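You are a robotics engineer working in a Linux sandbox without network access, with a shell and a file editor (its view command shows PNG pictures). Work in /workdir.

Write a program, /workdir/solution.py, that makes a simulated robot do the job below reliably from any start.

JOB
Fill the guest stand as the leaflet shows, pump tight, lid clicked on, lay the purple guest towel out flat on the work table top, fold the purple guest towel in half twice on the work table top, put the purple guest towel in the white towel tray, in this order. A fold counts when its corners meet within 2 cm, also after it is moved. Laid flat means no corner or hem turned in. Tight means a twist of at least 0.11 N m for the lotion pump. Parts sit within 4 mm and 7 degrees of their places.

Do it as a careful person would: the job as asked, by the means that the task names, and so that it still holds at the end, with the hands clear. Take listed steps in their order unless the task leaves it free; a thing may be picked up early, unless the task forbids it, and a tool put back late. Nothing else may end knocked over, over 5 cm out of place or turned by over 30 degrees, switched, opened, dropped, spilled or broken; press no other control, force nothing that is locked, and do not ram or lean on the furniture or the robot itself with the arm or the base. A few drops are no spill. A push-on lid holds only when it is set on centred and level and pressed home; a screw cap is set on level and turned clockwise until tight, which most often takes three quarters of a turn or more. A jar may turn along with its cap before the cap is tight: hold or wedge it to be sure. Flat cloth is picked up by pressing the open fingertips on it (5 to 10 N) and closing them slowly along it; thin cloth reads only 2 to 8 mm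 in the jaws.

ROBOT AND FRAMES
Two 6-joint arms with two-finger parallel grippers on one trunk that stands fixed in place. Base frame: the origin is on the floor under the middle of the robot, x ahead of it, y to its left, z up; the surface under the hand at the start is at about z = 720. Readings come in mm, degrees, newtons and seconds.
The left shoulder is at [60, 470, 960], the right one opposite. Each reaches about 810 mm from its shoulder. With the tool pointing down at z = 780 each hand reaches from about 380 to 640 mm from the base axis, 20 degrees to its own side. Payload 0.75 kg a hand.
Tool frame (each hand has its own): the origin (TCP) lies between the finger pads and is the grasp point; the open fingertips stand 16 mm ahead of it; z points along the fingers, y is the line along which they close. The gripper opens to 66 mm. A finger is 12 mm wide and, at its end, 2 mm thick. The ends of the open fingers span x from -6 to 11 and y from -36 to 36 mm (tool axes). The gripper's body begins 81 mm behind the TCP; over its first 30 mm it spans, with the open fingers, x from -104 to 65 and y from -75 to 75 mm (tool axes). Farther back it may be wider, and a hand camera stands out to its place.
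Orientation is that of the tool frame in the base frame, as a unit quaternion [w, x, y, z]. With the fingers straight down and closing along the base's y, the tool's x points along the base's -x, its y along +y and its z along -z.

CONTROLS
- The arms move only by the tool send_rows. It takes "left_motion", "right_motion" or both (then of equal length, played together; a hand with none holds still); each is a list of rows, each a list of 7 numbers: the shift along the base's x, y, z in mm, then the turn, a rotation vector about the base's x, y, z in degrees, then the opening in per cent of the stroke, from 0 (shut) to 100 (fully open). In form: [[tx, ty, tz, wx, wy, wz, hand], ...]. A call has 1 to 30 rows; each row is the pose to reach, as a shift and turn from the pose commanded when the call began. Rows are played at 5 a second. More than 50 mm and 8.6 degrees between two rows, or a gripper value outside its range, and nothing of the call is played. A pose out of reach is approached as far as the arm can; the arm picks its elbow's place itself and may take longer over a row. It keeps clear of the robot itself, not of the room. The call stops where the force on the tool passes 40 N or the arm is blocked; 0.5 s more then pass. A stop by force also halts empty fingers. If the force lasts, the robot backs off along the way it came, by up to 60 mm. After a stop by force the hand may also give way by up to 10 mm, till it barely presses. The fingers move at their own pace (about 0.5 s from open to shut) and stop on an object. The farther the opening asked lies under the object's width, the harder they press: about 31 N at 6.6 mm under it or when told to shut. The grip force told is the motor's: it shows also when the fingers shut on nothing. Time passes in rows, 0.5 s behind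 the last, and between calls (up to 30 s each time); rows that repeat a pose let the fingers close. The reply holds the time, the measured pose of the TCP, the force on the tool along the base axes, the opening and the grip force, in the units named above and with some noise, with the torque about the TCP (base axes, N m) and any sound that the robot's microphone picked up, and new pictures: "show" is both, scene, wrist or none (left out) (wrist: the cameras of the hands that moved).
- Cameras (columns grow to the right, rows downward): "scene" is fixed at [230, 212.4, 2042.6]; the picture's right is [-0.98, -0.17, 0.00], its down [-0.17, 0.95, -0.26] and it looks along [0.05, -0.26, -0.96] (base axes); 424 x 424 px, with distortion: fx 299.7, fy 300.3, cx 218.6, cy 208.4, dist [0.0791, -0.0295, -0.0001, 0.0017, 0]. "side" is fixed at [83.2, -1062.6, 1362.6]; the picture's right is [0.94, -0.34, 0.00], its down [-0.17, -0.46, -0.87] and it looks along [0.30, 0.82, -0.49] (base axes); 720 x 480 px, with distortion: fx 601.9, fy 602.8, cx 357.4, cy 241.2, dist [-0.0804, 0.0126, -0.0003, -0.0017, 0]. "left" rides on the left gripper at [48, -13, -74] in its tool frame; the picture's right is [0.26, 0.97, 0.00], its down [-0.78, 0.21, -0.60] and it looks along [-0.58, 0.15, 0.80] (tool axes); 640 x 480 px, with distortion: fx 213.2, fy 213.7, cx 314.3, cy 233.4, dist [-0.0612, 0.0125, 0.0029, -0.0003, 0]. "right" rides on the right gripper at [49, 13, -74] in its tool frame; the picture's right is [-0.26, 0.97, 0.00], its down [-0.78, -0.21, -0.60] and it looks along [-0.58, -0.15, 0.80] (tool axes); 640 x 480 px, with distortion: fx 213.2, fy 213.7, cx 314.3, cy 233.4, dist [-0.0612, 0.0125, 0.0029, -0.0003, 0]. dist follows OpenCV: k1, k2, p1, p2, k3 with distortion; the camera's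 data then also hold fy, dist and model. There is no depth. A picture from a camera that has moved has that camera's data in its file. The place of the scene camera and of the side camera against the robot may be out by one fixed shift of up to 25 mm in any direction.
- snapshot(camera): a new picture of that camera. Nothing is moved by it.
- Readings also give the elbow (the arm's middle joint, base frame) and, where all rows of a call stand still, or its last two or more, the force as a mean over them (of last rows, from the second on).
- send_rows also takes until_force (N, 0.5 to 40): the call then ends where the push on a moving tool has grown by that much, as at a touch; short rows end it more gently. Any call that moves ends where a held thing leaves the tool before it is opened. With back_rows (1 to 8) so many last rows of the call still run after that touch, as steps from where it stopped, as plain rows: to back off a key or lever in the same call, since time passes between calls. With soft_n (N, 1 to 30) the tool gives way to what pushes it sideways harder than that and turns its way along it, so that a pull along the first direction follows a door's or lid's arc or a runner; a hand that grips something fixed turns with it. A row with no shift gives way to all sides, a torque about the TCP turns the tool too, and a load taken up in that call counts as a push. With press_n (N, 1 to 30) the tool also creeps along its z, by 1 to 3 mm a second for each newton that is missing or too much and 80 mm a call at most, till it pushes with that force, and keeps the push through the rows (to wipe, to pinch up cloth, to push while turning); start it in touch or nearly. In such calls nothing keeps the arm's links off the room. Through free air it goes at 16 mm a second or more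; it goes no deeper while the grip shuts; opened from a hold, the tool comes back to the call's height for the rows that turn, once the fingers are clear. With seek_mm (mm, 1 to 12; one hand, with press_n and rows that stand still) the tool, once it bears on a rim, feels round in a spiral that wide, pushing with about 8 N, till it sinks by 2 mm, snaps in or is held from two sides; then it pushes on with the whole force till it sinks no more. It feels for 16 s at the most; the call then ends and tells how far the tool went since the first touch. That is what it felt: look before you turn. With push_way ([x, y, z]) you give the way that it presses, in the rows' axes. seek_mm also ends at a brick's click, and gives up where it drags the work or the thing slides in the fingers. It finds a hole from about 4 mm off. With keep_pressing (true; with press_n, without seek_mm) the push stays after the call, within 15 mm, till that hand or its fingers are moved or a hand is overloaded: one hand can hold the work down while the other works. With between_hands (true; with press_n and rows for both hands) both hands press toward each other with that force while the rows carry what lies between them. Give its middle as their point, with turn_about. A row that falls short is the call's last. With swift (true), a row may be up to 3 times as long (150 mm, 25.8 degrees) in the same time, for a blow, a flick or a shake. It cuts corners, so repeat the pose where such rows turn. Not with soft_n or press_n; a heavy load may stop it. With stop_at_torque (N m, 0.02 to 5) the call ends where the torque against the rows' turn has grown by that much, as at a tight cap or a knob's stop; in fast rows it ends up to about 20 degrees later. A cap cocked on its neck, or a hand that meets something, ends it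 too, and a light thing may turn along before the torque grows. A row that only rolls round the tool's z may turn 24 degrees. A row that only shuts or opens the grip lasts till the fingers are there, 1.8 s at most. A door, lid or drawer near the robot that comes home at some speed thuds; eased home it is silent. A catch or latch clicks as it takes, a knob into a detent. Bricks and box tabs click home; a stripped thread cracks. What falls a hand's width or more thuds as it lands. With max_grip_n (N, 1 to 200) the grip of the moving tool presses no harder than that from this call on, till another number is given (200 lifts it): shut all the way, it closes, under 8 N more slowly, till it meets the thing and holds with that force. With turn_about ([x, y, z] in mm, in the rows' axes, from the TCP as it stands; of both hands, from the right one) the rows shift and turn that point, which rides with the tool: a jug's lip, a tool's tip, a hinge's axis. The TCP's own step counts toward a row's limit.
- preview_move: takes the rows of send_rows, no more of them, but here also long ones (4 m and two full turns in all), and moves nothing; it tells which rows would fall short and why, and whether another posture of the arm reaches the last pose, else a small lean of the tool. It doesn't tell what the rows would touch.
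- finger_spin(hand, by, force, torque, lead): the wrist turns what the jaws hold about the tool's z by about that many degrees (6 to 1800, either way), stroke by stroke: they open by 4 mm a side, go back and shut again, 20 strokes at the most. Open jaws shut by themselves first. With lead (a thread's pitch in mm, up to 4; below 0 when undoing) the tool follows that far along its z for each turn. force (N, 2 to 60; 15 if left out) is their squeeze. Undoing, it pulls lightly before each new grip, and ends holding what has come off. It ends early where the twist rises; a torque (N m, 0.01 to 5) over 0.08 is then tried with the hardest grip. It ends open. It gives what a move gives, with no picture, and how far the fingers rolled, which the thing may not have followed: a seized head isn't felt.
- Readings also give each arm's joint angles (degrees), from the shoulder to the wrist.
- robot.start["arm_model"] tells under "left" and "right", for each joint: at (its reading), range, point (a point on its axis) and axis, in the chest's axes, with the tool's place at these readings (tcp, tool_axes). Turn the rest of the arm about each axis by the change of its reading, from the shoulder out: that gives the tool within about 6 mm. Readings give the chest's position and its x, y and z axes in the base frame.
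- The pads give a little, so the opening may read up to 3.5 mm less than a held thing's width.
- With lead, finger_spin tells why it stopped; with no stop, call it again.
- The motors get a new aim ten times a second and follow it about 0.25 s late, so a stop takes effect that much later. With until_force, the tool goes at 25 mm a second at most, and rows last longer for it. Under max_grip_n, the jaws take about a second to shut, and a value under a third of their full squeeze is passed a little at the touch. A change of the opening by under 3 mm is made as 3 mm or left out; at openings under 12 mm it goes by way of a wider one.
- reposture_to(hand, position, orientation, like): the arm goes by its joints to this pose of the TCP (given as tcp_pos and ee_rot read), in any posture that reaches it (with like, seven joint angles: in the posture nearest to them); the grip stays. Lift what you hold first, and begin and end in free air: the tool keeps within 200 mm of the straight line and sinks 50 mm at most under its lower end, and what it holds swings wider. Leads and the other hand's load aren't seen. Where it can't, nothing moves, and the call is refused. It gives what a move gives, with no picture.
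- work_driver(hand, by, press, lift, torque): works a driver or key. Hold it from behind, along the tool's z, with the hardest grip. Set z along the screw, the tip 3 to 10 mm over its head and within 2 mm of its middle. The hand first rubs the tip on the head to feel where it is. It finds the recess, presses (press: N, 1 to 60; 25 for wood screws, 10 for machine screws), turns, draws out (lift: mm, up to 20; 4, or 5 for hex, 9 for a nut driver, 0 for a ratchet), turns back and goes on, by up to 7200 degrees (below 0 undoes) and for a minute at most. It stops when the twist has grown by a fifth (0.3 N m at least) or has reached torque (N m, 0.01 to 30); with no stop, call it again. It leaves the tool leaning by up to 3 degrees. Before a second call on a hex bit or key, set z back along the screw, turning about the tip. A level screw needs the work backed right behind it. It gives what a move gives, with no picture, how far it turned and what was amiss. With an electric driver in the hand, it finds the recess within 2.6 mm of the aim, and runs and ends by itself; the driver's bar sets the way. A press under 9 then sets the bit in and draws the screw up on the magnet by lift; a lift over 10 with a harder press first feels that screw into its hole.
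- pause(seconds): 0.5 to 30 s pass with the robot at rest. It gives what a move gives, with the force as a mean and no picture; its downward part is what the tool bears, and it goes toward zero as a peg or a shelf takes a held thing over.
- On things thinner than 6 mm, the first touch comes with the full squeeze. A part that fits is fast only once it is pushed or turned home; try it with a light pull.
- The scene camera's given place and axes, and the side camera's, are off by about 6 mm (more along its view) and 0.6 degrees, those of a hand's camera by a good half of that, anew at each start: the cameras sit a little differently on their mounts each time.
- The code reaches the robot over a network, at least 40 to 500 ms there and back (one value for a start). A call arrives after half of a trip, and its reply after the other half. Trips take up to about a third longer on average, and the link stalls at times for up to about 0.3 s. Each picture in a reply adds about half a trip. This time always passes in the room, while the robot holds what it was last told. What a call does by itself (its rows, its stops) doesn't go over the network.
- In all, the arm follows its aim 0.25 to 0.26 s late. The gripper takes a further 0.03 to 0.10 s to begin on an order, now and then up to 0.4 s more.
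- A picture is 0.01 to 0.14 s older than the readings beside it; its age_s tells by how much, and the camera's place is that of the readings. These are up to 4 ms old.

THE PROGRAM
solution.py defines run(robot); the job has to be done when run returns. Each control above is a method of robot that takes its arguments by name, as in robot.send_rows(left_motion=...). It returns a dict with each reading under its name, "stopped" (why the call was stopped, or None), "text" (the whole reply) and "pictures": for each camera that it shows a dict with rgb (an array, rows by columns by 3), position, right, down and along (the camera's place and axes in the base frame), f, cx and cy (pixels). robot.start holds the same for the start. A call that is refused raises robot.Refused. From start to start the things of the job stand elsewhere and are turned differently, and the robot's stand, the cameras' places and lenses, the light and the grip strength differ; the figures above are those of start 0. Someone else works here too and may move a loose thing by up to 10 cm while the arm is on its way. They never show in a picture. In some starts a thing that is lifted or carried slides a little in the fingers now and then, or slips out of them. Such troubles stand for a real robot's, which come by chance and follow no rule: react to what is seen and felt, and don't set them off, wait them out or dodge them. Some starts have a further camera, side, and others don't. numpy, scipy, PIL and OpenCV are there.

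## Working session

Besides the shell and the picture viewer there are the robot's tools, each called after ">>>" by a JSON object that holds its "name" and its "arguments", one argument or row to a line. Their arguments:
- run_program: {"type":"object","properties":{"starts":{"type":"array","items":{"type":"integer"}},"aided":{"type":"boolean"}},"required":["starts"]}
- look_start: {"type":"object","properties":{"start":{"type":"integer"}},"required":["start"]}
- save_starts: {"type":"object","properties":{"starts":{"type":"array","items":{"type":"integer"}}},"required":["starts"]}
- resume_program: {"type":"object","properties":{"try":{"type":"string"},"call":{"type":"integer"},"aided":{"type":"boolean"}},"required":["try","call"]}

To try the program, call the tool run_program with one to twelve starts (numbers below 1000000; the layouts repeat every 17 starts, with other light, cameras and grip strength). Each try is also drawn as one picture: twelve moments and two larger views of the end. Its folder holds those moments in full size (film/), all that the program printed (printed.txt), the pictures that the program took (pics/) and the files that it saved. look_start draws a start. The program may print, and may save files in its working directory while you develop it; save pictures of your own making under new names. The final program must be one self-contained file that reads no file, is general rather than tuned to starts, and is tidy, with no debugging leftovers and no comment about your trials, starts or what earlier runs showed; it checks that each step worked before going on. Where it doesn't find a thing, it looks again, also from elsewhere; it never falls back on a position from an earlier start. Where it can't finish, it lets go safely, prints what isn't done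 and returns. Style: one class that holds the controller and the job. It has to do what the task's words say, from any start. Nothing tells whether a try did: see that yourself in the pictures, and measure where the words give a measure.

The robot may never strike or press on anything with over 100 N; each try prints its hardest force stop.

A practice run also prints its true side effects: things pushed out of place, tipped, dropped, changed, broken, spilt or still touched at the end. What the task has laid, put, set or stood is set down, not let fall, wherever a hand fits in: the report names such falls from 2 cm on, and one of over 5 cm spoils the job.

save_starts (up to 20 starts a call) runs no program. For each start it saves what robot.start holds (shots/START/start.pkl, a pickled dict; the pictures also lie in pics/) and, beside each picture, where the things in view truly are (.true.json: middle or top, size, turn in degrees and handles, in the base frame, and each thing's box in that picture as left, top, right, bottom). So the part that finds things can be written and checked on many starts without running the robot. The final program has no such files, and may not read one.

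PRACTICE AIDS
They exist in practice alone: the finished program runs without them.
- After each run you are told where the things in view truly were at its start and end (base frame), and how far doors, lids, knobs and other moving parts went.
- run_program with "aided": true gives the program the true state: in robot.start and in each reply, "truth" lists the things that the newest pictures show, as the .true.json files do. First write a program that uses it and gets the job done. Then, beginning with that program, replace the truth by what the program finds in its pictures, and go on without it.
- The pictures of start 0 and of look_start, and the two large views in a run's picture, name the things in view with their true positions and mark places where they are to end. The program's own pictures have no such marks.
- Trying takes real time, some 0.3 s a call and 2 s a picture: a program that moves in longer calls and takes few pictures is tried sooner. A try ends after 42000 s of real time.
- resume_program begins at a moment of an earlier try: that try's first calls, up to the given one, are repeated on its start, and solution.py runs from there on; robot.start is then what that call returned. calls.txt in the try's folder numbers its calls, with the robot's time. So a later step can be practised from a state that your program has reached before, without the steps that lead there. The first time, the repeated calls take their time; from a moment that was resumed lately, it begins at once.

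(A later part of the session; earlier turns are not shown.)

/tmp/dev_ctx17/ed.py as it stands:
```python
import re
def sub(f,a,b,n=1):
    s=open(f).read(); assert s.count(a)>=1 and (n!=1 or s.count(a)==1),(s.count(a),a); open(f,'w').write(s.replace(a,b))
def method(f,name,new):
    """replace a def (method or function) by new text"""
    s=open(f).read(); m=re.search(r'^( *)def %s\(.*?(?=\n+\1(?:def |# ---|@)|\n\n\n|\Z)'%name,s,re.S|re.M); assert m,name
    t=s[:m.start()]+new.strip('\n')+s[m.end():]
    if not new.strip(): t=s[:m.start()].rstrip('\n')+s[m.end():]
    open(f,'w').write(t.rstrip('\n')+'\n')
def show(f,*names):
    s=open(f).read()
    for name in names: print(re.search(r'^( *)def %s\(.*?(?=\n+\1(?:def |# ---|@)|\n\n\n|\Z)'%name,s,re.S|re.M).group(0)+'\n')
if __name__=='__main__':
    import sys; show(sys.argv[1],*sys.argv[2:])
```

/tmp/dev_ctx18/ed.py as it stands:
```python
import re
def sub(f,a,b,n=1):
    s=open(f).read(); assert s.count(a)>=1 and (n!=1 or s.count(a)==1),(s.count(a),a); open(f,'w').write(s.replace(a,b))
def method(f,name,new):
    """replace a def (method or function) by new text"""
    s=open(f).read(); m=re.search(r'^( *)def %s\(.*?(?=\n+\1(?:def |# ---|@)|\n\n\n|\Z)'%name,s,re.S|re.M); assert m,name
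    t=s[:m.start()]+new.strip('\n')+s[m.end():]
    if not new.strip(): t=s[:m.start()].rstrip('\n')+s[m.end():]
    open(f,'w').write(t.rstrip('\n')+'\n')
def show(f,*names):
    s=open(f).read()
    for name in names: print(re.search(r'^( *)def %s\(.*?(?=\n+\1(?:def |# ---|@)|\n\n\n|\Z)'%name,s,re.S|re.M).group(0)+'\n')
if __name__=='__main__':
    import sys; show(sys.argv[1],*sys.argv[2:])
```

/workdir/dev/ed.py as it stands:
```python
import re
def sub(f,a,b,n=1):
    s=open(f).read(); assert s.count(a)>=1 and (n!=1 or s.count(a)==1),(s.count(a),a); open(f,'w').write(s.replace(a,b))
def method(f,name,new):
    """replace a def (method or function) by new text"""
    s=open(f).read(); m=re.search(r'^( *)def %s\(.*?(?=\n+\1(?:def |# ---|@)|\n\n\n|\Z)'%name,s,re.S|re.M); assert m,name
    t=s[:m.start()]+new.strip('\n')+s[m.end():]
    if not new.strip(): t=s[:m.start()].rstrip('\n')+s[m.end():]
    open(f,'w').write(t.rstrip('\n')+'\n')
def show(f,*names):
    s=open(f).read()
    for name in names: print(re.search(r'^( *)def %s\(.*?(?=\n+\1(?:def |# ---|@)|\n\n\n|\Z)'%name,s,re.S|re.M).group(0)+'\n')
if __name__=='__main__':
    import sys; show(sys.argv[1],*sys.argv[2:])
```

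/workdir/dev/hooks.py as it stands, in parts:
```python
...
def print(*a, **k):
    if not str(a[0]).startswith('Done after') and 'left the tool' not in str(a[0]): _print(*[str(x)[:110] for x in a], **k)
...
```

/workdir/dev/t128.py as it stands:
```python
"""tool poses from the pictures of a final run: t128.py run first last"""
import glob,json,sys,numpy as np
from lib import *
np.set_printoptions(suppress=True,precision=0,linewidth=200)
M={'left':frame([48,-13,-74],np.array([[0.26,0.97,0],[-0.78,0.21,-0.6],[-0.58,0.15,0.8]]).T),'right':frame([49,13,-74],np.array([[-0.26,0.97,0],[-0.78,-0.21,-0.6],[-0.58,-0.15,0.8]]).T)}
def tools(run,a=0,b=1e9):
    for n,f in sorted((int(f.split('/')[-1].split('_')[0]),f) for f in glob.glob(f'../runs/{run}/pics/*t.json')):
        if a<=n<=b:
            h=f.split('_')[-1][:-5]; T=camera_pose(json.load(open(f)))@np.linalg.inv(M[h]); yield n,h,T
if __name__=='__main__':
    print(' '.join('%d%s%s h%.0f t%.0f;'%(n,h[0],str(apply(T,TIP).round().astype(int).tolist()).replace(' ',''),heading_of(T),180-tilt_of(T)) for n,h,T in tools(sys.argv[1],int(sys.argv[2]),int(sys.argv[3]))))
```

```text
Done after 354 s: stand the toothbrush in its socket.
Done after 380 s: turn the bristles.
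Done after 411 s: stand the pot in its well.
Done after 442 s: stand the dish in its well.
Done after 482 s: click the lid on.
Done after 509 s: lay the soap in its dish.
Done after 512 s: centre the soap.
Done after 518 s: find the towel tray.
a corner of the towel could not be taken
a corner of the towel could not be taken
The towel's corners are seen 23 mm apart.
the second fold came out crooked
a corner of the towel could not be taken
a corner of the towel could not be taken
the first fold came out crooked
The towel's corners are seen 11 mm apart.
The towel's corners are seen 5 mm apart.
Done after 2057 s: lay the towel out, fold it twice and put it in its tray.

start 244: the program ran to its end; ended at 1238 s after 491 calls; force stops 0; side effects: none; picture: runs/070_start244/film.png
truly, at the start (base frame, mm): guest stand middle [560.0, -390.0, 745.0], turned -90.0 degrees; round soap dish middle [416.0, -316.0, 739.0], turned -89.0 degrees; round rose soap middle [351.0, -317.0, 736.0], turned -89.0 degrees; tooth mug middle [419.0, -389.0, 763.0], turned -89.0 degrees; guest toothbrush middle [318.0, -409.0, 736.0], turned 1.0 degrees; lotion flask middle [354.0, -374.0, 763.0], turned -89.0 degrees; cotton wool pot middle [360.0, -435.0, 745.0], turned -89.0 degrees; lotion pump middle [412.0, -471.0, 759.0], turned -89.0 degrees; wooden pot lid middle [528.0, -442.0, 756.0], turned -90.0 degrees; purple guest towel middle [476.0, -70.0, 739.0], its own corners [[394.0, 19.0, 724.0], [469.0, -93.0, 723.0], [394.0, -180.0, 723.0], [606.0, -42.0, 723.0]], 30% lying open; work table top top [650.0, -38.0, 720.0], turned -90.0 degrees; guest towel tray top [455.0, 297.0, 725.0], turned -102.0 degrees; toiletries tray middle [371.0, -392.0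, 745.0], turned -89.0 degrees
truly, at the end (base frame, mm): guest stand middle [560.0, -390.0, 745.0], turned -90.0 degrees; round soap dish middle [526.0, -349.0, 744.0], turned -100.0 degrees; round rose soap middle [525.0, -349.0, 760.0], turned -99.0 degrees; tooth mug middle [589.0, -392.0, 768.0], turned -89.0 degrees; guest toothbrush middle [595.0, -468.0, 807.0], turned -90.0 degrees; lotion flask middle [590.0, -319.0, 768.0], turned 154.0 degrees; cotton wool pot middle [529.0, -442.0, 750.0], turned -50.0 degrees; lotion pump middle [585.0, -319.0, 795.0], turned -92.0 degrees; wooden pot lid middle [529.0, -442.0, 774.0], turned -9.0 degrees; purple guest towel middle [460.0, 302.0, 737.0], its own corners [[376.0, 240.0, 748.0], [377.0, 239.0, 728.0], [379.0, 236.0, 734.0], [376.0, 233.0, 745.0]], 26% lying open; work table top top [650.0, -38.0, 720.0], turned -90.0 degrees; guest towel tray top [455.0, 297.0, 725.0], turned -102.0 degrees; toiletries tray middle [371.0, -392.0, 745.0], turned -89.0 degrees; white towel tray middle [455.0, 297.0, 735.0], turned -102.0 degrees
Done after 10 s: find the things.
Done after 40 s: stand the mug in its well.
Done after 74 s: stand the flask in its well.
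Done after 231 s: screw the pump tight onto the flask.
Done after 281 s: turn the nozzle to the front.
Done after 305 s: take the lid off the stand.
Done after 374 s: stand the toothbrush in its socket.
Done after 408 s: turn the bristles.
Done after 434 s: stand the pot in its well.
Done after 462 s: stand the dish in its well.
Done after 491 s: click the lid on.
Done after 516 s: lay the soap in its dish.
Done after 519 s: centre the soap.
Done after 524 s: find the towel tray.
The towel's corners are seen 7 mm apart.
The towel's corners are seen 9 mm apart.
Done after 1235 s: lay the towel out, fold it twice and put it in its tray.

start 245: the program ran to its end; ended at 3417 s after 1168 calls; force stops 0; side effects: none; picture: runs/070_start245/film.png
truly, at the start (base frame, mm): guest stand middle [560.0, -390.0, 745.0], turned -90.0 degrees; round soap dish middle [412.0, -334.0, 739.0], turned -89.0 degrees; round rose soap middle [347.0, -336.0, 736.0], turned -89.0 degrees; tooth mug middle [415.0, -407.0, 763.0], turned -89.0 degrees; guest toothbrush middle [314.0, -427.0, 736.0], turned 1.0 degrees; lotion flask middle [349.0, -393.0, 763.0], turned -89.0 degrees; cotton wool pot middle [356.0, -454.0, 745.0], turned -89.0 degrees; lotion pump middle [408.0, -489.0, 759.0], turned -89.0 degrees; wooden pot lid middle [528.0, -442.0, 756.0], turned -90.0 degrees; purple guest towel middle [476.0, -70.0, 739.0], its own corners [[394.0, 19.0, 724.0], [469.0, -93.0, 723.0], [394.0, -180.0, 723.0], [606.0, -42.0, 723.0]], 30% lying open; work table top top [650.0, -38.0, 720.0], turned -90.0 degrees; guest towel tray top [488.0, 303.0, 725.0], turned -114.0 degrees; toiletries tray middle [367.0, -410.0, 745.0], turned -89.0 degrees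; white towel tray middle [488.0, 303.0, 735.0], turned -114.0 degrees
truly, at the end (base frame, mm): guest stand middle [560.0, -390.0, 745.0], turned -90.0 degrees; round soap dish middle [526.0, -349.0, 744.0], turned -88.0 degrees; round rose soap middle [526.0, -347.0, 760.0], turned -88.0 degrees; tooth mug middle [589.0, -393.0, 768.0], turned -88.0 degrees; guest toothbrush middle [596.0, -468.0, 807.0], turned -90.0 degrees; lotion flask middle [590.0, -320.0, 768.0], turned -63.0 degrees; cotton wool pot middle [528.0, -441.0, 750.0], turned -40.0 degrees; lotion pump middle [585.0, -320.0, 795.0], turned -93.0 degrees; wooden pot lid middle [528.0, -441.0, 774.0], turned 47.0 degrees; purple guest towel middle [487.0, 319.0, 738.0], its own corners [[393.0, 281.0, 728.0], [390.0, 273.0, 748.0], [387.0, 276.0, 742.0], [393.0, 270.0, 736.0]], 26% lying open; work table top top [650.0, -38.0, 720.0], turned -90.0 degrees; guest towel tray top [488.0, 303.0, 725.0], turned -114.0 degrees; toiletries tray middle [367.0, -410.0, 745.0], turned -89.0 degrees; white towel tray middle [488.0, 303.0, 735.0], turned -114.0 degrees
Done after 11 s: find the things.
Done after 40 s: stand the mug in its well.
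Done after 69 s: stand the flask in its well.
Done after 233 s: screw the pump tight onto the flask.
Done after 249 s: turn the nozzle to the front.
Done after 270 s: take the lid off the stand.
Done after 350 s: stand the toothbrush in its socket.
Done after 386 s: turn the bristles.
Done after 424 s: stand the pot in its well.
Done after 454 s: stand the dish in its well.
Done after 492 s: click the lid on.
Done after 520 s: lay the soap in its dish.
Done after 522 s: centre the soap.
Done after 528 s: find the towel tray.
the right arm was stopped: the arm would meet the other arm
The towel's corners are seen 2 mm apart.
The towel's corners are seen 28 mm apart.
the towel's layers have shifted
The towel's corners are seen 11 mm apart.
The towel's corners are seen 19 mm apart.
the towel's layers have shifted
the towel slipped
a corner of the towel could not be taken
The towel's corners are seen 23 mm apart.
the second fold came out crooked
The towel's corners are seen 2 mm apart.
The towel's corners are seen 20 mm apart.
the towel's layers have shifted
The towel's corners are seen 7 mm apart.
The towel's corners are seen 4 mm apart.
Done after 3413 s: lay the towel out, fold it twice and put it in its tray.
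```

```bash
cd /workdir; cmp solution.py final_v4.py && echo same; ls runs/070_start234; head -60 runs/070_start234/printed.txt | cut -c1-220; ls runs/070_start234/pics | wc -l
```

```text
same
calls.txt
film
film.png
pics
printed.txt
solution.py
Done after 12 s: find the things.
Done after 39 s: stand the mug in its well.
Done after 68 s: stand the flask in its well.
Done after 226 s: screw the pump tight onto the flask.
Done after 239 s: turn the nozzle to the front.
Done after 260 s: take the lid off the stand.
Done after 333 s: stand the toothbrush in its socket.
Done after 359 s: turn the bristles.
Done after 414 s: stand the pot in its well.
Done after 442 s: stand the dish in its well.
Done after 477 s: click the lid on.
Done after 502 s: lay the soap in its dish.
Done after 504 s: centre the soap.
Done after 510 s: find the towel tray.
a corner of the towel could not be taken
an arm was stopped: out of reach
a corner of the towel could not be taken
a corner of the towel could not be taken
a corner of the towel could not be taken
a corner of the towel could not be taken
an arm was stopped: stopped in row 3 (right hand): the force on the tool passed its limit at 45 N (the readings are from after the stop); the commanded pose is now the measured one
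a corner of the towel could not be taken
a corner of the towel could not be taken
a corner of the towel could not be taken
the towel would not lie flat
a corner of the towel could not be taken
a corner of the towel could not be taken
an arm was stopped: stopped in row 4 (right hand): the force on the tool passed its limit at 40 N (the readings are from after the stop); the commanded pose is now the measured one
a corner of the towel could not be taken
a corner of the towel could not be taken
a corner of the towel could not be taken
a corner of the towel could not be taken
a corner of the towel could not be taken
a corner of the towel could not be taken
a corner of the towel could not be taken
a corner of the towel could not be taken
the towel would not lie flat
a corner of the towel could not be taken
a corner of the towel could not be taken
the towel slipped
a corner of the towel could not be taken
a corner of the towel could not be taken
a corner of the towel could not be taken
a corner of the towel could not be taken
a corner of the towel could not be taken
a corner of the towel could not be taken
the towel would not lie flat
a corner of the towel could not be taken
an arm was stopped: the arm would meet the robot's body
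a corner of the towel could not be taken
the towel slipped
the towel would not lie flat
a corner of the towel could not be taken
a corner of the towel could not be taken
a corner of the towel could not be taken
a corner of the towel could not be taken
a corner of the towel could not be taken
a corner of the towel could not be taken
a corner of the towel could not be taken
a corner of the towel could not be taken
3012
```

View /workdir/runs/070_start234/film.png

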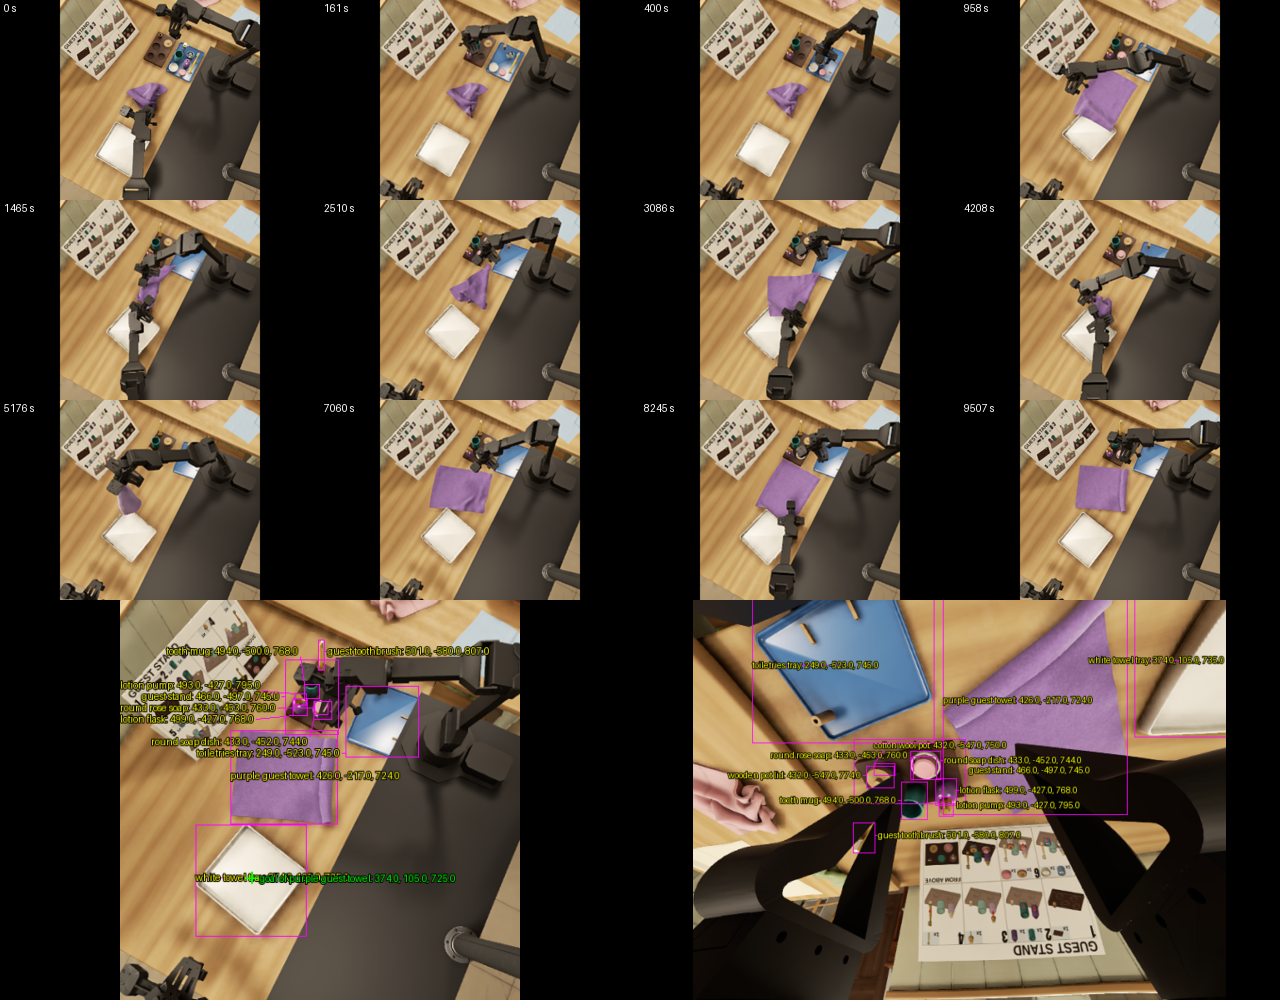

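```bash
cat > /tmp/m070.py <<'E'
import numpy as np, itertools
D={
225:((459,-390,-90),[(426,-349),(426,-348),(488,-392),(495,-467),(490,-321),(428,-441),(428,-441)],-94,[[281,181,742],[273,177,740],[271,177,731],[268,187,748]]),
236:((458,-390,-89),[(423,-348),(423,-348),(488,-393),(495,-467),(488,-319),(428,-442),(428,-442)],-90,[[341,183,747],[343,183,728],[340,185,733],[343,173,740]]),
237:((560,-340,-90),[(527,-298),(526,-298),(588,-343),(595,-417),(590,-270),(529,-393),(529,-393)],-91,[[435,258,746],[431,252,728],[430,254,735],[436,250,739]]),
238:((510,-390,-90),[(476,-348),(477,-348),(540,-392),(546,-467),(541,-320),(479,-441),(479,-441)],-90,[[407,188,728],[405,196,748],[405,190,743],[405,191,737]]),
239:((510,-390,-90),[(476,-348),(476,-348),(539,-393),(546,-467),(540,-319),(479,-442),(479,-442)],-90,[[339,199,734],[336,203,739],[341,212,749],[342,200,728]]),
240:((510,-440,-90),[(477,-399),(479,-399),(539,-443),(546,-517),(540,-369),(479,-492),(479,-492)],-93,[[403,143,728],[394,153,745],[396,152,740],[396,151,734]]),
241:((510,-340,-90),[(476,-298),(476,-298),(538,-342),(545,-418),(541,-270),(479,-392),(479,-392)],-94,[[367,273,734],[371,269,739],[372,275,749],[367,272,729]]),
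242:((461,-390,-90),[(426,-349),(428,-349),(488,-393),(496,-467),(492,-319),(429,-442),(429,-442)],-94,[[307,175,750],[306,172,728],[303,171,733],[302,173,744]]),
243:((460,-390,-90),[(426,-349),(425,-349),(489,-392),(497,-467),(490,-319),(429,-441),(429,-441)],-92,[[304,254,752],[304,263,729],[307,260,734],[300,252,739]]),
244:((560,-390,-90),[(526,-349),(525,-349),(589,-392),(595,-468),(590,-319),(529,-442),(529,-442)],-92,[[376,240,748],[377,239,728],[379,236,734],[376,233,745]]),
245:((560,-390,-90),[(526,-349),(526,-347),(589,-393),(596,-468),(590,-320),(528,-441),(528,-441)],-93,[[393,281,728],[390,273,748],[387,276,742],[393,270,736]]),
}
R=np.array([(-34,42),(-34,42),(28,-3),(36,-77),(30,70),(-32,-52),(-32,-52)],float)
for s,(st,p,n,c) in D.items():
    a=np.radians(st[2]+90); M=np.array([[np.cos(a),-np.sin(a)],[np.sin(a),np.cos(a)]])
    e=np.linalg.norm(np.array(p)-st[:2]-R@M.T,axis=1); c=np.array(c,float)
    xy=max(np.linalg.norm((u-v)[:2]) for u,v in itertools.combinations(c,2)); d3=max(np.linalg.norm(u-v) for u,v in itertools.combinations(c,2))
    print(s,'parts %.1f'%e.max(),'nozzle',n-st[2],'corners xy %.1f 3d %.1f'%(xy,d3))
E
python /tmp/m070.py
```

```text
225 parts 1.4 nozzle -4 corners xy 14.3 3d 19.9
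236 parts 2.0 nozzle -1 corners xy 12.4 3d 19.1
237 parts 1.4 nozzle -1 corners xy 8.1 3d 19.4
238 parts 2.2 nozzle 0 corners xy 8.2 3d 21.6
239 parts 1.0 nozzle 0 corners xy 13.2 3d 24.2
240 parts 3.2 nozzle -3 corners xy 13.5 3d 21.7
241 parts 1.4 nozzle -4 corners xy 6.1 3d 20.8
242 parts 1.4 nozzle -4 corners xy 5.7 3d 22.2
243 parts 1.4 nozzle -2 corners xy 11.7 3d 24.7
244 parts 1.4 nozzle -2 corners xy 7.0 3d 20.0
245 parts 1.0 nozzle -3 corners xy 11.0 3d 21.7
```

```bash
cd /workdir/runs/070_start234; head -3 calls.txt | cut -c1-200; grep -n -i "stop" calls.txt | cut -c1-220 | head -40; ls pics | grep scene | head -40 | tr '\n' ' '
```

```text
1 4.2 s send_rows
2 7.1 s send_rows
3 9.9 s send_rows
000_scene.json 000_scene.png 
```

```bash
cd /workdir; python - <<'E'
from PIL import Image, ImageDraw
ims=[]
for s in range(236,246):
    im=Image.open(f'runs/070_start{s}/film.png').convert('RGB')
    import glob
    f=sorted(glob.glob(f'runs/070_start{s}/film/*'))
    if s==236: print(f)
    a=Image.open(f[-1] if 'end' not in f[-1] else f[-1]).convert('RGB')
    a=a.resize((380,380*a.height//a.width)); ImageDraw.Draw(a).text((4,4),str(s),fill=(255,0,0)); ims.append(a)
h=max(i.height for i in ims)
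o=Image.new('RGB',(380*5,h*2))
for k,i in enumerate(ims): o.paste(i,(380*(k%5),h*(k//5)))
o.save('v/ends070.png')
E
```

```text
['runs/070_start236/film/00_0s.png', 'runs/070_start236/film/01_49s.png', 'runs/070_start236/film/02_114s.png', 'runs/070_start236/film/03_190s.png', 'runs/070_start236/film/04_307s.png', 'runs/070_start236/film/05_479s.png', 'runs/070_start236/film/06_741s.png', 'runs/070_start236/film/07_915s.png', 'runs/070_start236/film/08_1132s.png', 'runs/070_start236/film/09_1404s.png', 'runs/070_start236/film/10_1829s.png', 'runs/070_start236/film/11_2157s.png']
```

View /workdir/v/ends070.png

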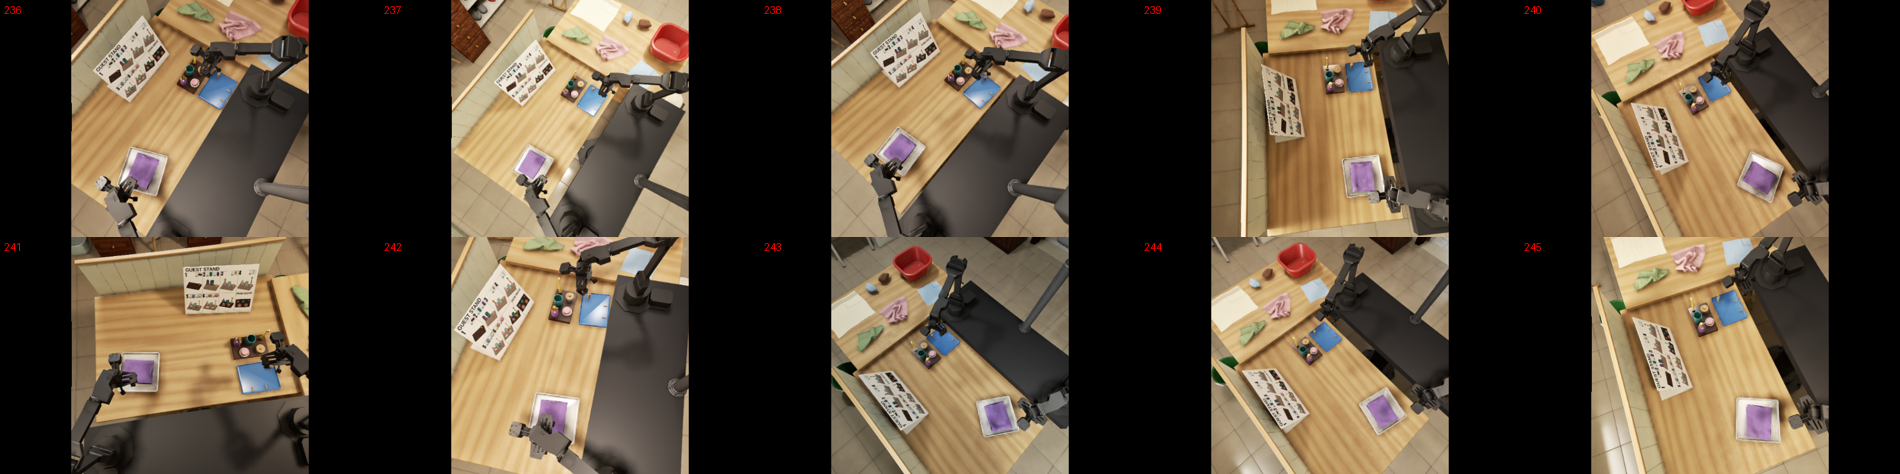

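```bash
cd /workdir; cmp solution.py final_v4.py && cmp solution.py runs/070_start245/solution.py && echo same; cd runs/070_start234; awk '$2>505 && $2<960' calls.txt | awk '{printf "%s:%d ", $1,$2}'; echo; ls pics | grep png | sort -n | awk -F_ '$1>230 && $1<400' | tr '\n' ' '; cat /workdir/dev/pv.py | head -30
```

```text
same
244:506 245:510 246:514 247:518 248:520 249:523 250:528 251:531 252:532 253:535 254:543 255:544 256:547 257:549 258:554 259:557 260:560 261:562 262:565 263:568 264:570 265:572 266:576 267:578 268:582 269:586 270:588 271:591 272:596 273:599 274:601 275:605 276:610 277:613 278:616 279:624 280:626 281:631 282:634 283:637 284:641 285:643 286:647 287:651 288:653 289:655 290:659 291:661 292:665 293:669 294:670 295:672 296:675 297:679 298:683 299:685 300:689 301:694 302:697 303:699 304:701 305:709 306:711 307:714 308:716 309:719 310:721 311:728 312:730 313:736 314:738 315:741 316:743 317:748 318:754 319:756 320:759 321:767 322:769 323:772 324:774 325:776 326:784 327:786 328:789 329:793 330:794 331:796 332:797 333:799 334:801 335:802 336:807 337:808 338:812 339:816 340:817 341:819 342:822 343:826 344:830 345:832 346:836 347:841 348:843 349:845 350:848 351:856 352:858 353:860 354:863 355:864 356:867 357:871 358:873 359:875 360:877 361:880 362:884 363:891 364:893 365:896 366:899 367:902 368:909 369:911 370:914 371:917 372:919 373:920 374:922 375:924 376:925 377:927 378:931 379:933 380:937 381:940 382:942 383:944 384:947 385:951 386:955 387:957 
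231_right.png 232_right.png 237_right.png 238_right.png 239_right.png 245_right.png 246_right.png 249_right.png 253_right.png 254_right.png 256_right.png 262_right.png 263_right.png 266_right.png 271_right.png 272_right.png 273_right.png 277_right.png 278_right.png 279_right.png 280_right.png 286_right.png 287_right.png 288_left.png 289_left.png 291_right.png 292_right.png 294_left.png 298_left.png 300_left.png 302_right.png 304_right.png 307_right.png 315_left.png 315_right.png 318_left.png 318_right.png 320_right.png 321_right.png 323_left.png 325_left.png 328_left.png 329_right.png 331_right.png 333_right.png 342_left.png 342_right.png 343_left.png 343_right.png 345_left.png 345_right.png 347_right.png 348_right.png 350_left.png 354_left.png 356_left.png 365_right.png 366_right.png 367_right.png 369_left.png 371_left.png 373_left.png 374_right.png 376_right.png 379_right.png 391_left.png 391_right.png 392_left.png 392_right.png 395_left.png 395_right.png 397_right.png 398_right.png import sys,glob,cv2,numpy as np
# pv.py run:calls [cols] [scale]
run,calls=sys.argv[1].split(':'); cols=int(sys.argv[2]) if len(sys.argv)>2 else 3; sc=float(sys.argv[3]) if len(sys.argv)>3 else 1.0
crop=[int(x) for x in sys.argv[4].split(',')] if len(sys.argv)>4 else [100,40,540,440]
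d=glob.glob(f'/workdir/runs/{run}')[0]; ims=[]
for c in calls.split(','):
    for f in sorted(glob.glob(f'{d}/pics/{int(c):03d}_*.png')):
        im=cv2.imread(f)[crop[1]:crop[3],crop[0]:crop[2]]; im=cv2.resize(im,None,fx=sc,fy=sc,interpolation=cv2.INTER_CUBIC); cv2.putText(im,f.split('/')[-1][:-4],(5,18),0,0.6,(0,0,255),2); ims.append(im)
while len(ims)%cols: ims.append(ims[0]*0)
cv2.imwrite('/workdir/v/b.png',np.vstack([np.hstack(ims[i:i+cols]) for i in range(0,len(ims),cols)]))
```

```bash
cd /workdir/dev; python pv.py 070_start234:246,256,278,286,291,302,320,329,347,365,374,397 4 0.62 0,0,640,480
```

```text
(no output)
```

View /workdir/v/b.png

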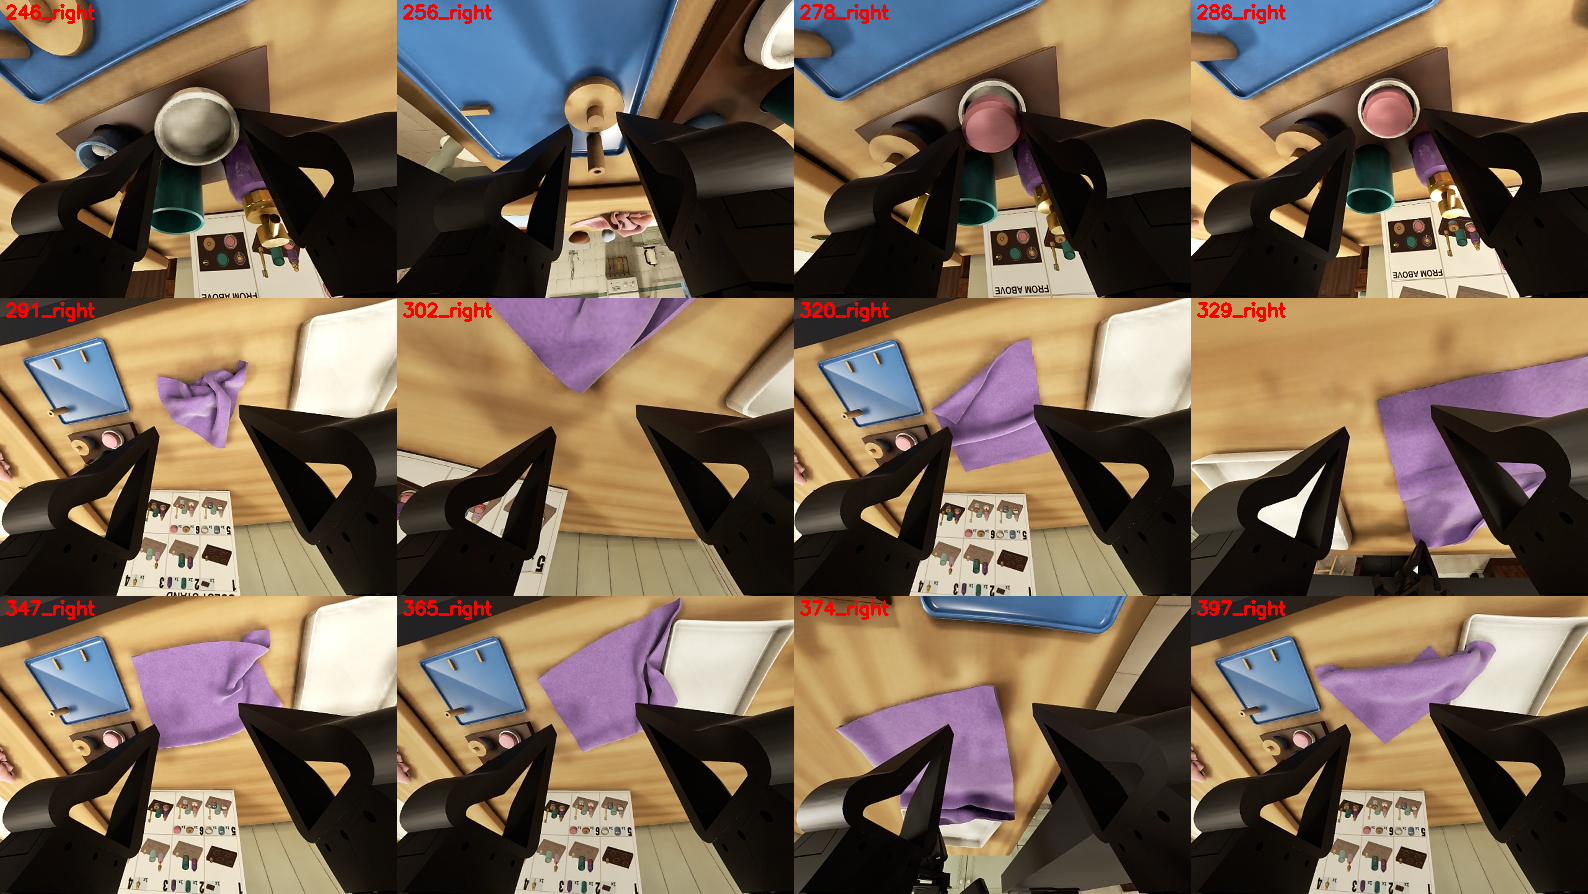

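```bash
cd /workdir; grep -n -i -E "truth|open\(|pickle|imwrite|\.save|debug|trial|run ?0[0-9]|start [0-9]|TODO|NOTE" solution.py | head; grep -n -E "^class |^def run|^import|^from" solution.py; grep -n "print(" solution.py
```

```text
1204:    def note(self, name, point):
1255:            self.note(name, foot)
1297:        self.note('socket', apply(self.board('stand'), SOCKET * [1, 1, 0]))
1302:        self.note('holder', self.where('pump') - [0, 0, PUMP_FOOT])
1428:                self.note(name, seen)
1501:                    self.note(under, np.r_[foot[:2], self.where(under)[2]])
1563:        self.note(name, self.load_foot())
1633:                return self.note(name, point - middle)
1634:            self.note(name, np.r_[point[:2], self.ground(point)])
1638:                self.note('flask', self.place_of('flask'))
7:from itertools import combinations, product
8:from types import SimpleNamespace
10:import cv2
11:import numpy as np
12:from scipy.ndimage import gaussian_filter1d
13:from scipy.spatial.distance import cdist
14:from scipy.spatial.transform import Rotation
15:from scipy.stats import theilslopes
912:class Trouble(Exception):
916:class Job:
2657:def run(robot):
1748:        print('The soap may lie off the middle of its dish.')
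1920:        print('The nozzle may not point to the front.')
2358:                print(trouble)
2511:        print(f"The towel's corners are seen {np.mean(spreads):.0f} mm apart." if spreads else "The towel's corners were not seen.")
2577:                print(trouble)
2621:                print(trouble)
2647:                print(f'Done after {self.reply["time"]:.0f} s: {steps.pop(0)[0]}.')
2649:            print(f'Given up: {trouble}. Not done: {", ".join(step[0] for step in steps)}.')
2654:                print(trouble)
```

```bash
cd /workdir/dev; python t128.py 070_start234 340 380 2>&1 | cut -c1-160; python pv.py 070_start234:348,350,354,356,365,369 3 0.7 0,0,640,480; sed -n 345,366p ../runs/070_start234/calls.txt | tr '\n' ';'
```

```text
342l[289,-36,739] h51 t3; 342r[287,-312,731] h91 t2; 343l[285,-32,736] h51 t2; 343r[281,-312,734] h91 t2; 345l[270,-28,807] h51 t1; 345r[274,-313,815] h91 t2; 3
345 832.8 s send_rows;346 836.7 s send_rows;347 841.6 s send_rows;348 843.9 s send_rows;349 845.5 s send_rows;350 848.3 s send_rows;351 856.8 s send_rows;352 858.8 s send_rows;353 860.4 s send_rows;354 863.1 s send_rows;355 864.3 s send_rows;356 867.7 s send_rows;357 871.9 s send_rows;358 873.7 s send_rows;359 875.4 s send_rows;360 877.1 s send_rows;361 880.5 s send_rows;362 884.0 s send_rows;363 891.8 s send_rows;364 893.6 s send_rows;365 896.7 s send_rows;366 899.9 s send_rows;
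```

View /workdir/v/b.png

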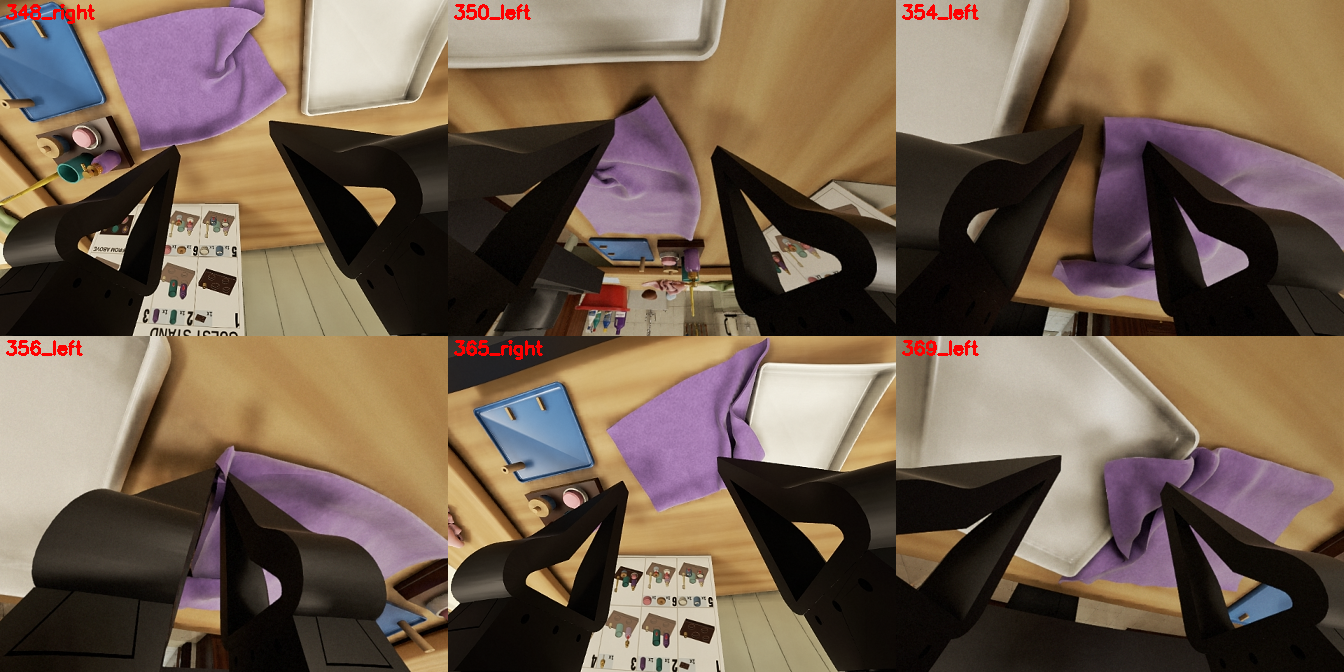

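```bash
cd /workdir/dev; python t128.py 070_start234 347 372; grep -n "    def " job_towel.py | awk '{print $3}' | cut -d'(' -f1 | tr '\n' ' '; echo; sed -n 1,60p job_towel.py; python ed.py job_towel.py trail flatten 2>/dev/null
```

```text
347r[346,-183,975] h-0 t8; 348r[424,-113,973] h-1 t8; 350l[440,3,801] h-107 t9; 354l[423,-14,727] h-165 t11; 356l[424,-18,752] h-165 t11; 365r[345,-180,973] h-0 t8; 366r[424,-109,976] h-1 t8; 367r[283,1,978] h24 t2; 369l[423,-6,799] h-170 t11; 371l[411,-18,730] h-167 t8;
stand_by free_band towel_place see_towel see_corner see_edge cloth_grasp rolls_freely corner_grasp aloft reach tips span pinch take_corner lead release stops put_down making_way hands_for take_pair spread both draw_out take_anyhow hand_for bed flatten count cost best_pair far_corners fold_lengthwise both see_near_edge see_strip see_near_corner end_grasp take_end fold_across along see_end see_folded see_layers corners_meet take_upper unfold fold_towel draw_into_tray along stow_towel put_towel_away 

    # ------------------------------------------------------------ seeing and taking cloth

    def stand_by(self, hand):
        goal = tool_at([330, 360 * SIDE[hand], TABLE + 260], tool_axes())
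        if np.linalg.norm(offset(goal, self.pose(hand))) > 20:
            self.travel(hand, goal, STROKE)

    def free_band(self, depth=SHORT):
        """Where the towel's near edge belongs, and the right and left ends of the free table behind it."""
        near = max(PEDESTAL[0] + 74, self.top_of('blue tray')[:, 0].min() - 10)
        tops = [np.r_[self.top_of('blue tray', 8), self.top_of('stand', 8)], self.top_of('white tray', 8)]
        right, left = (top[(top[:, 0] > near - 15) & (top[:, 0] < near + depth + 35), 1] for top in tops)
        return near, right.max(initial=-400), left.min(initial=400)

    def towel_place(self):
        """The middle of the towel's near edge when it lies flat between the trays, with room for a finger on its left."""
        near, right, left = self.free_band()
        spare = left - right - LONG
        return np.array([near, right + LONG / 2 + np.clip(spare - 48, min(18, spare / 2), 45)])

    def see_towel(self, hand, point, level=TABLE + 3):
        """The towel's outline and corners, from as many views as it takes to see all of it."""
        self.stand_by(OTHER[hand])
        views, spot = [], np.array(point[:2])
        for heading in (0, 0, 25, -25, 50):
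            views.append(self.look_down(hand, np.clip(spot, [270, -400], [600, 400]), 350, heading * -SIDE[hand]))
            outline, unsure = towel_outline(views, level)
            if len(outline) > 100 and not unsure.any():
                break
            if len(outline) > 100:
                spot = outline[np.argmax(sum(np.roll(unsure, k) * (40 - abs(k)) for k in range(-39, 40)))] - [10, 0]
            else:
                spot = point[:2] + turn([0, 0, 100 * len(views)])[:2, 0] * 130
        if len(outline) < 100:
            raise Trouble('the towel was not found')
        show_corners(outline, corners_of(outline, unsure)); peek(self, self.robot, 'seen')
        return outline, corners_of(outline, unsure)

    def see_corner(self, hand, point, grasp):
        """From over a grasp, the corner that the hand's camera shows nearest to point, or None."""
        for height, within in ((75, 45), (125, 60)):
            self.travel(hand, lifted(grasp, height), STROKE, show=True)
            corners = [c for c in corners_of(*towel_outline([self.look(hand)])) if np.linalg.norm(c.point - point) < within]
            if corners:
                return min(corners, key=lambda c: np.linalg.norm(c.point - point))
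        return None

    def see_edge(self, point, outward, level):
        """From above it, the towel's edge near point that faces outward: its middle and which way it faces."""
        self.stand_by('right')
        for height, ahead in ((150, 0), (190, 40), (190, -40)):
            spot = np.r_[point + ahead * outward, TABLE + height]
            self.travel('left', self.aloft('left', spot, angle_of(outward) - 90), STROKE, show=True)
            seen = towel_outline([self.look('left')], level)
            edge = edge_of(*seen, point, outward, 40)
            if edge:
                return middle_of(*seen, *edge), edge[1]
        raise Trouble("the towel's edge was not found")
```

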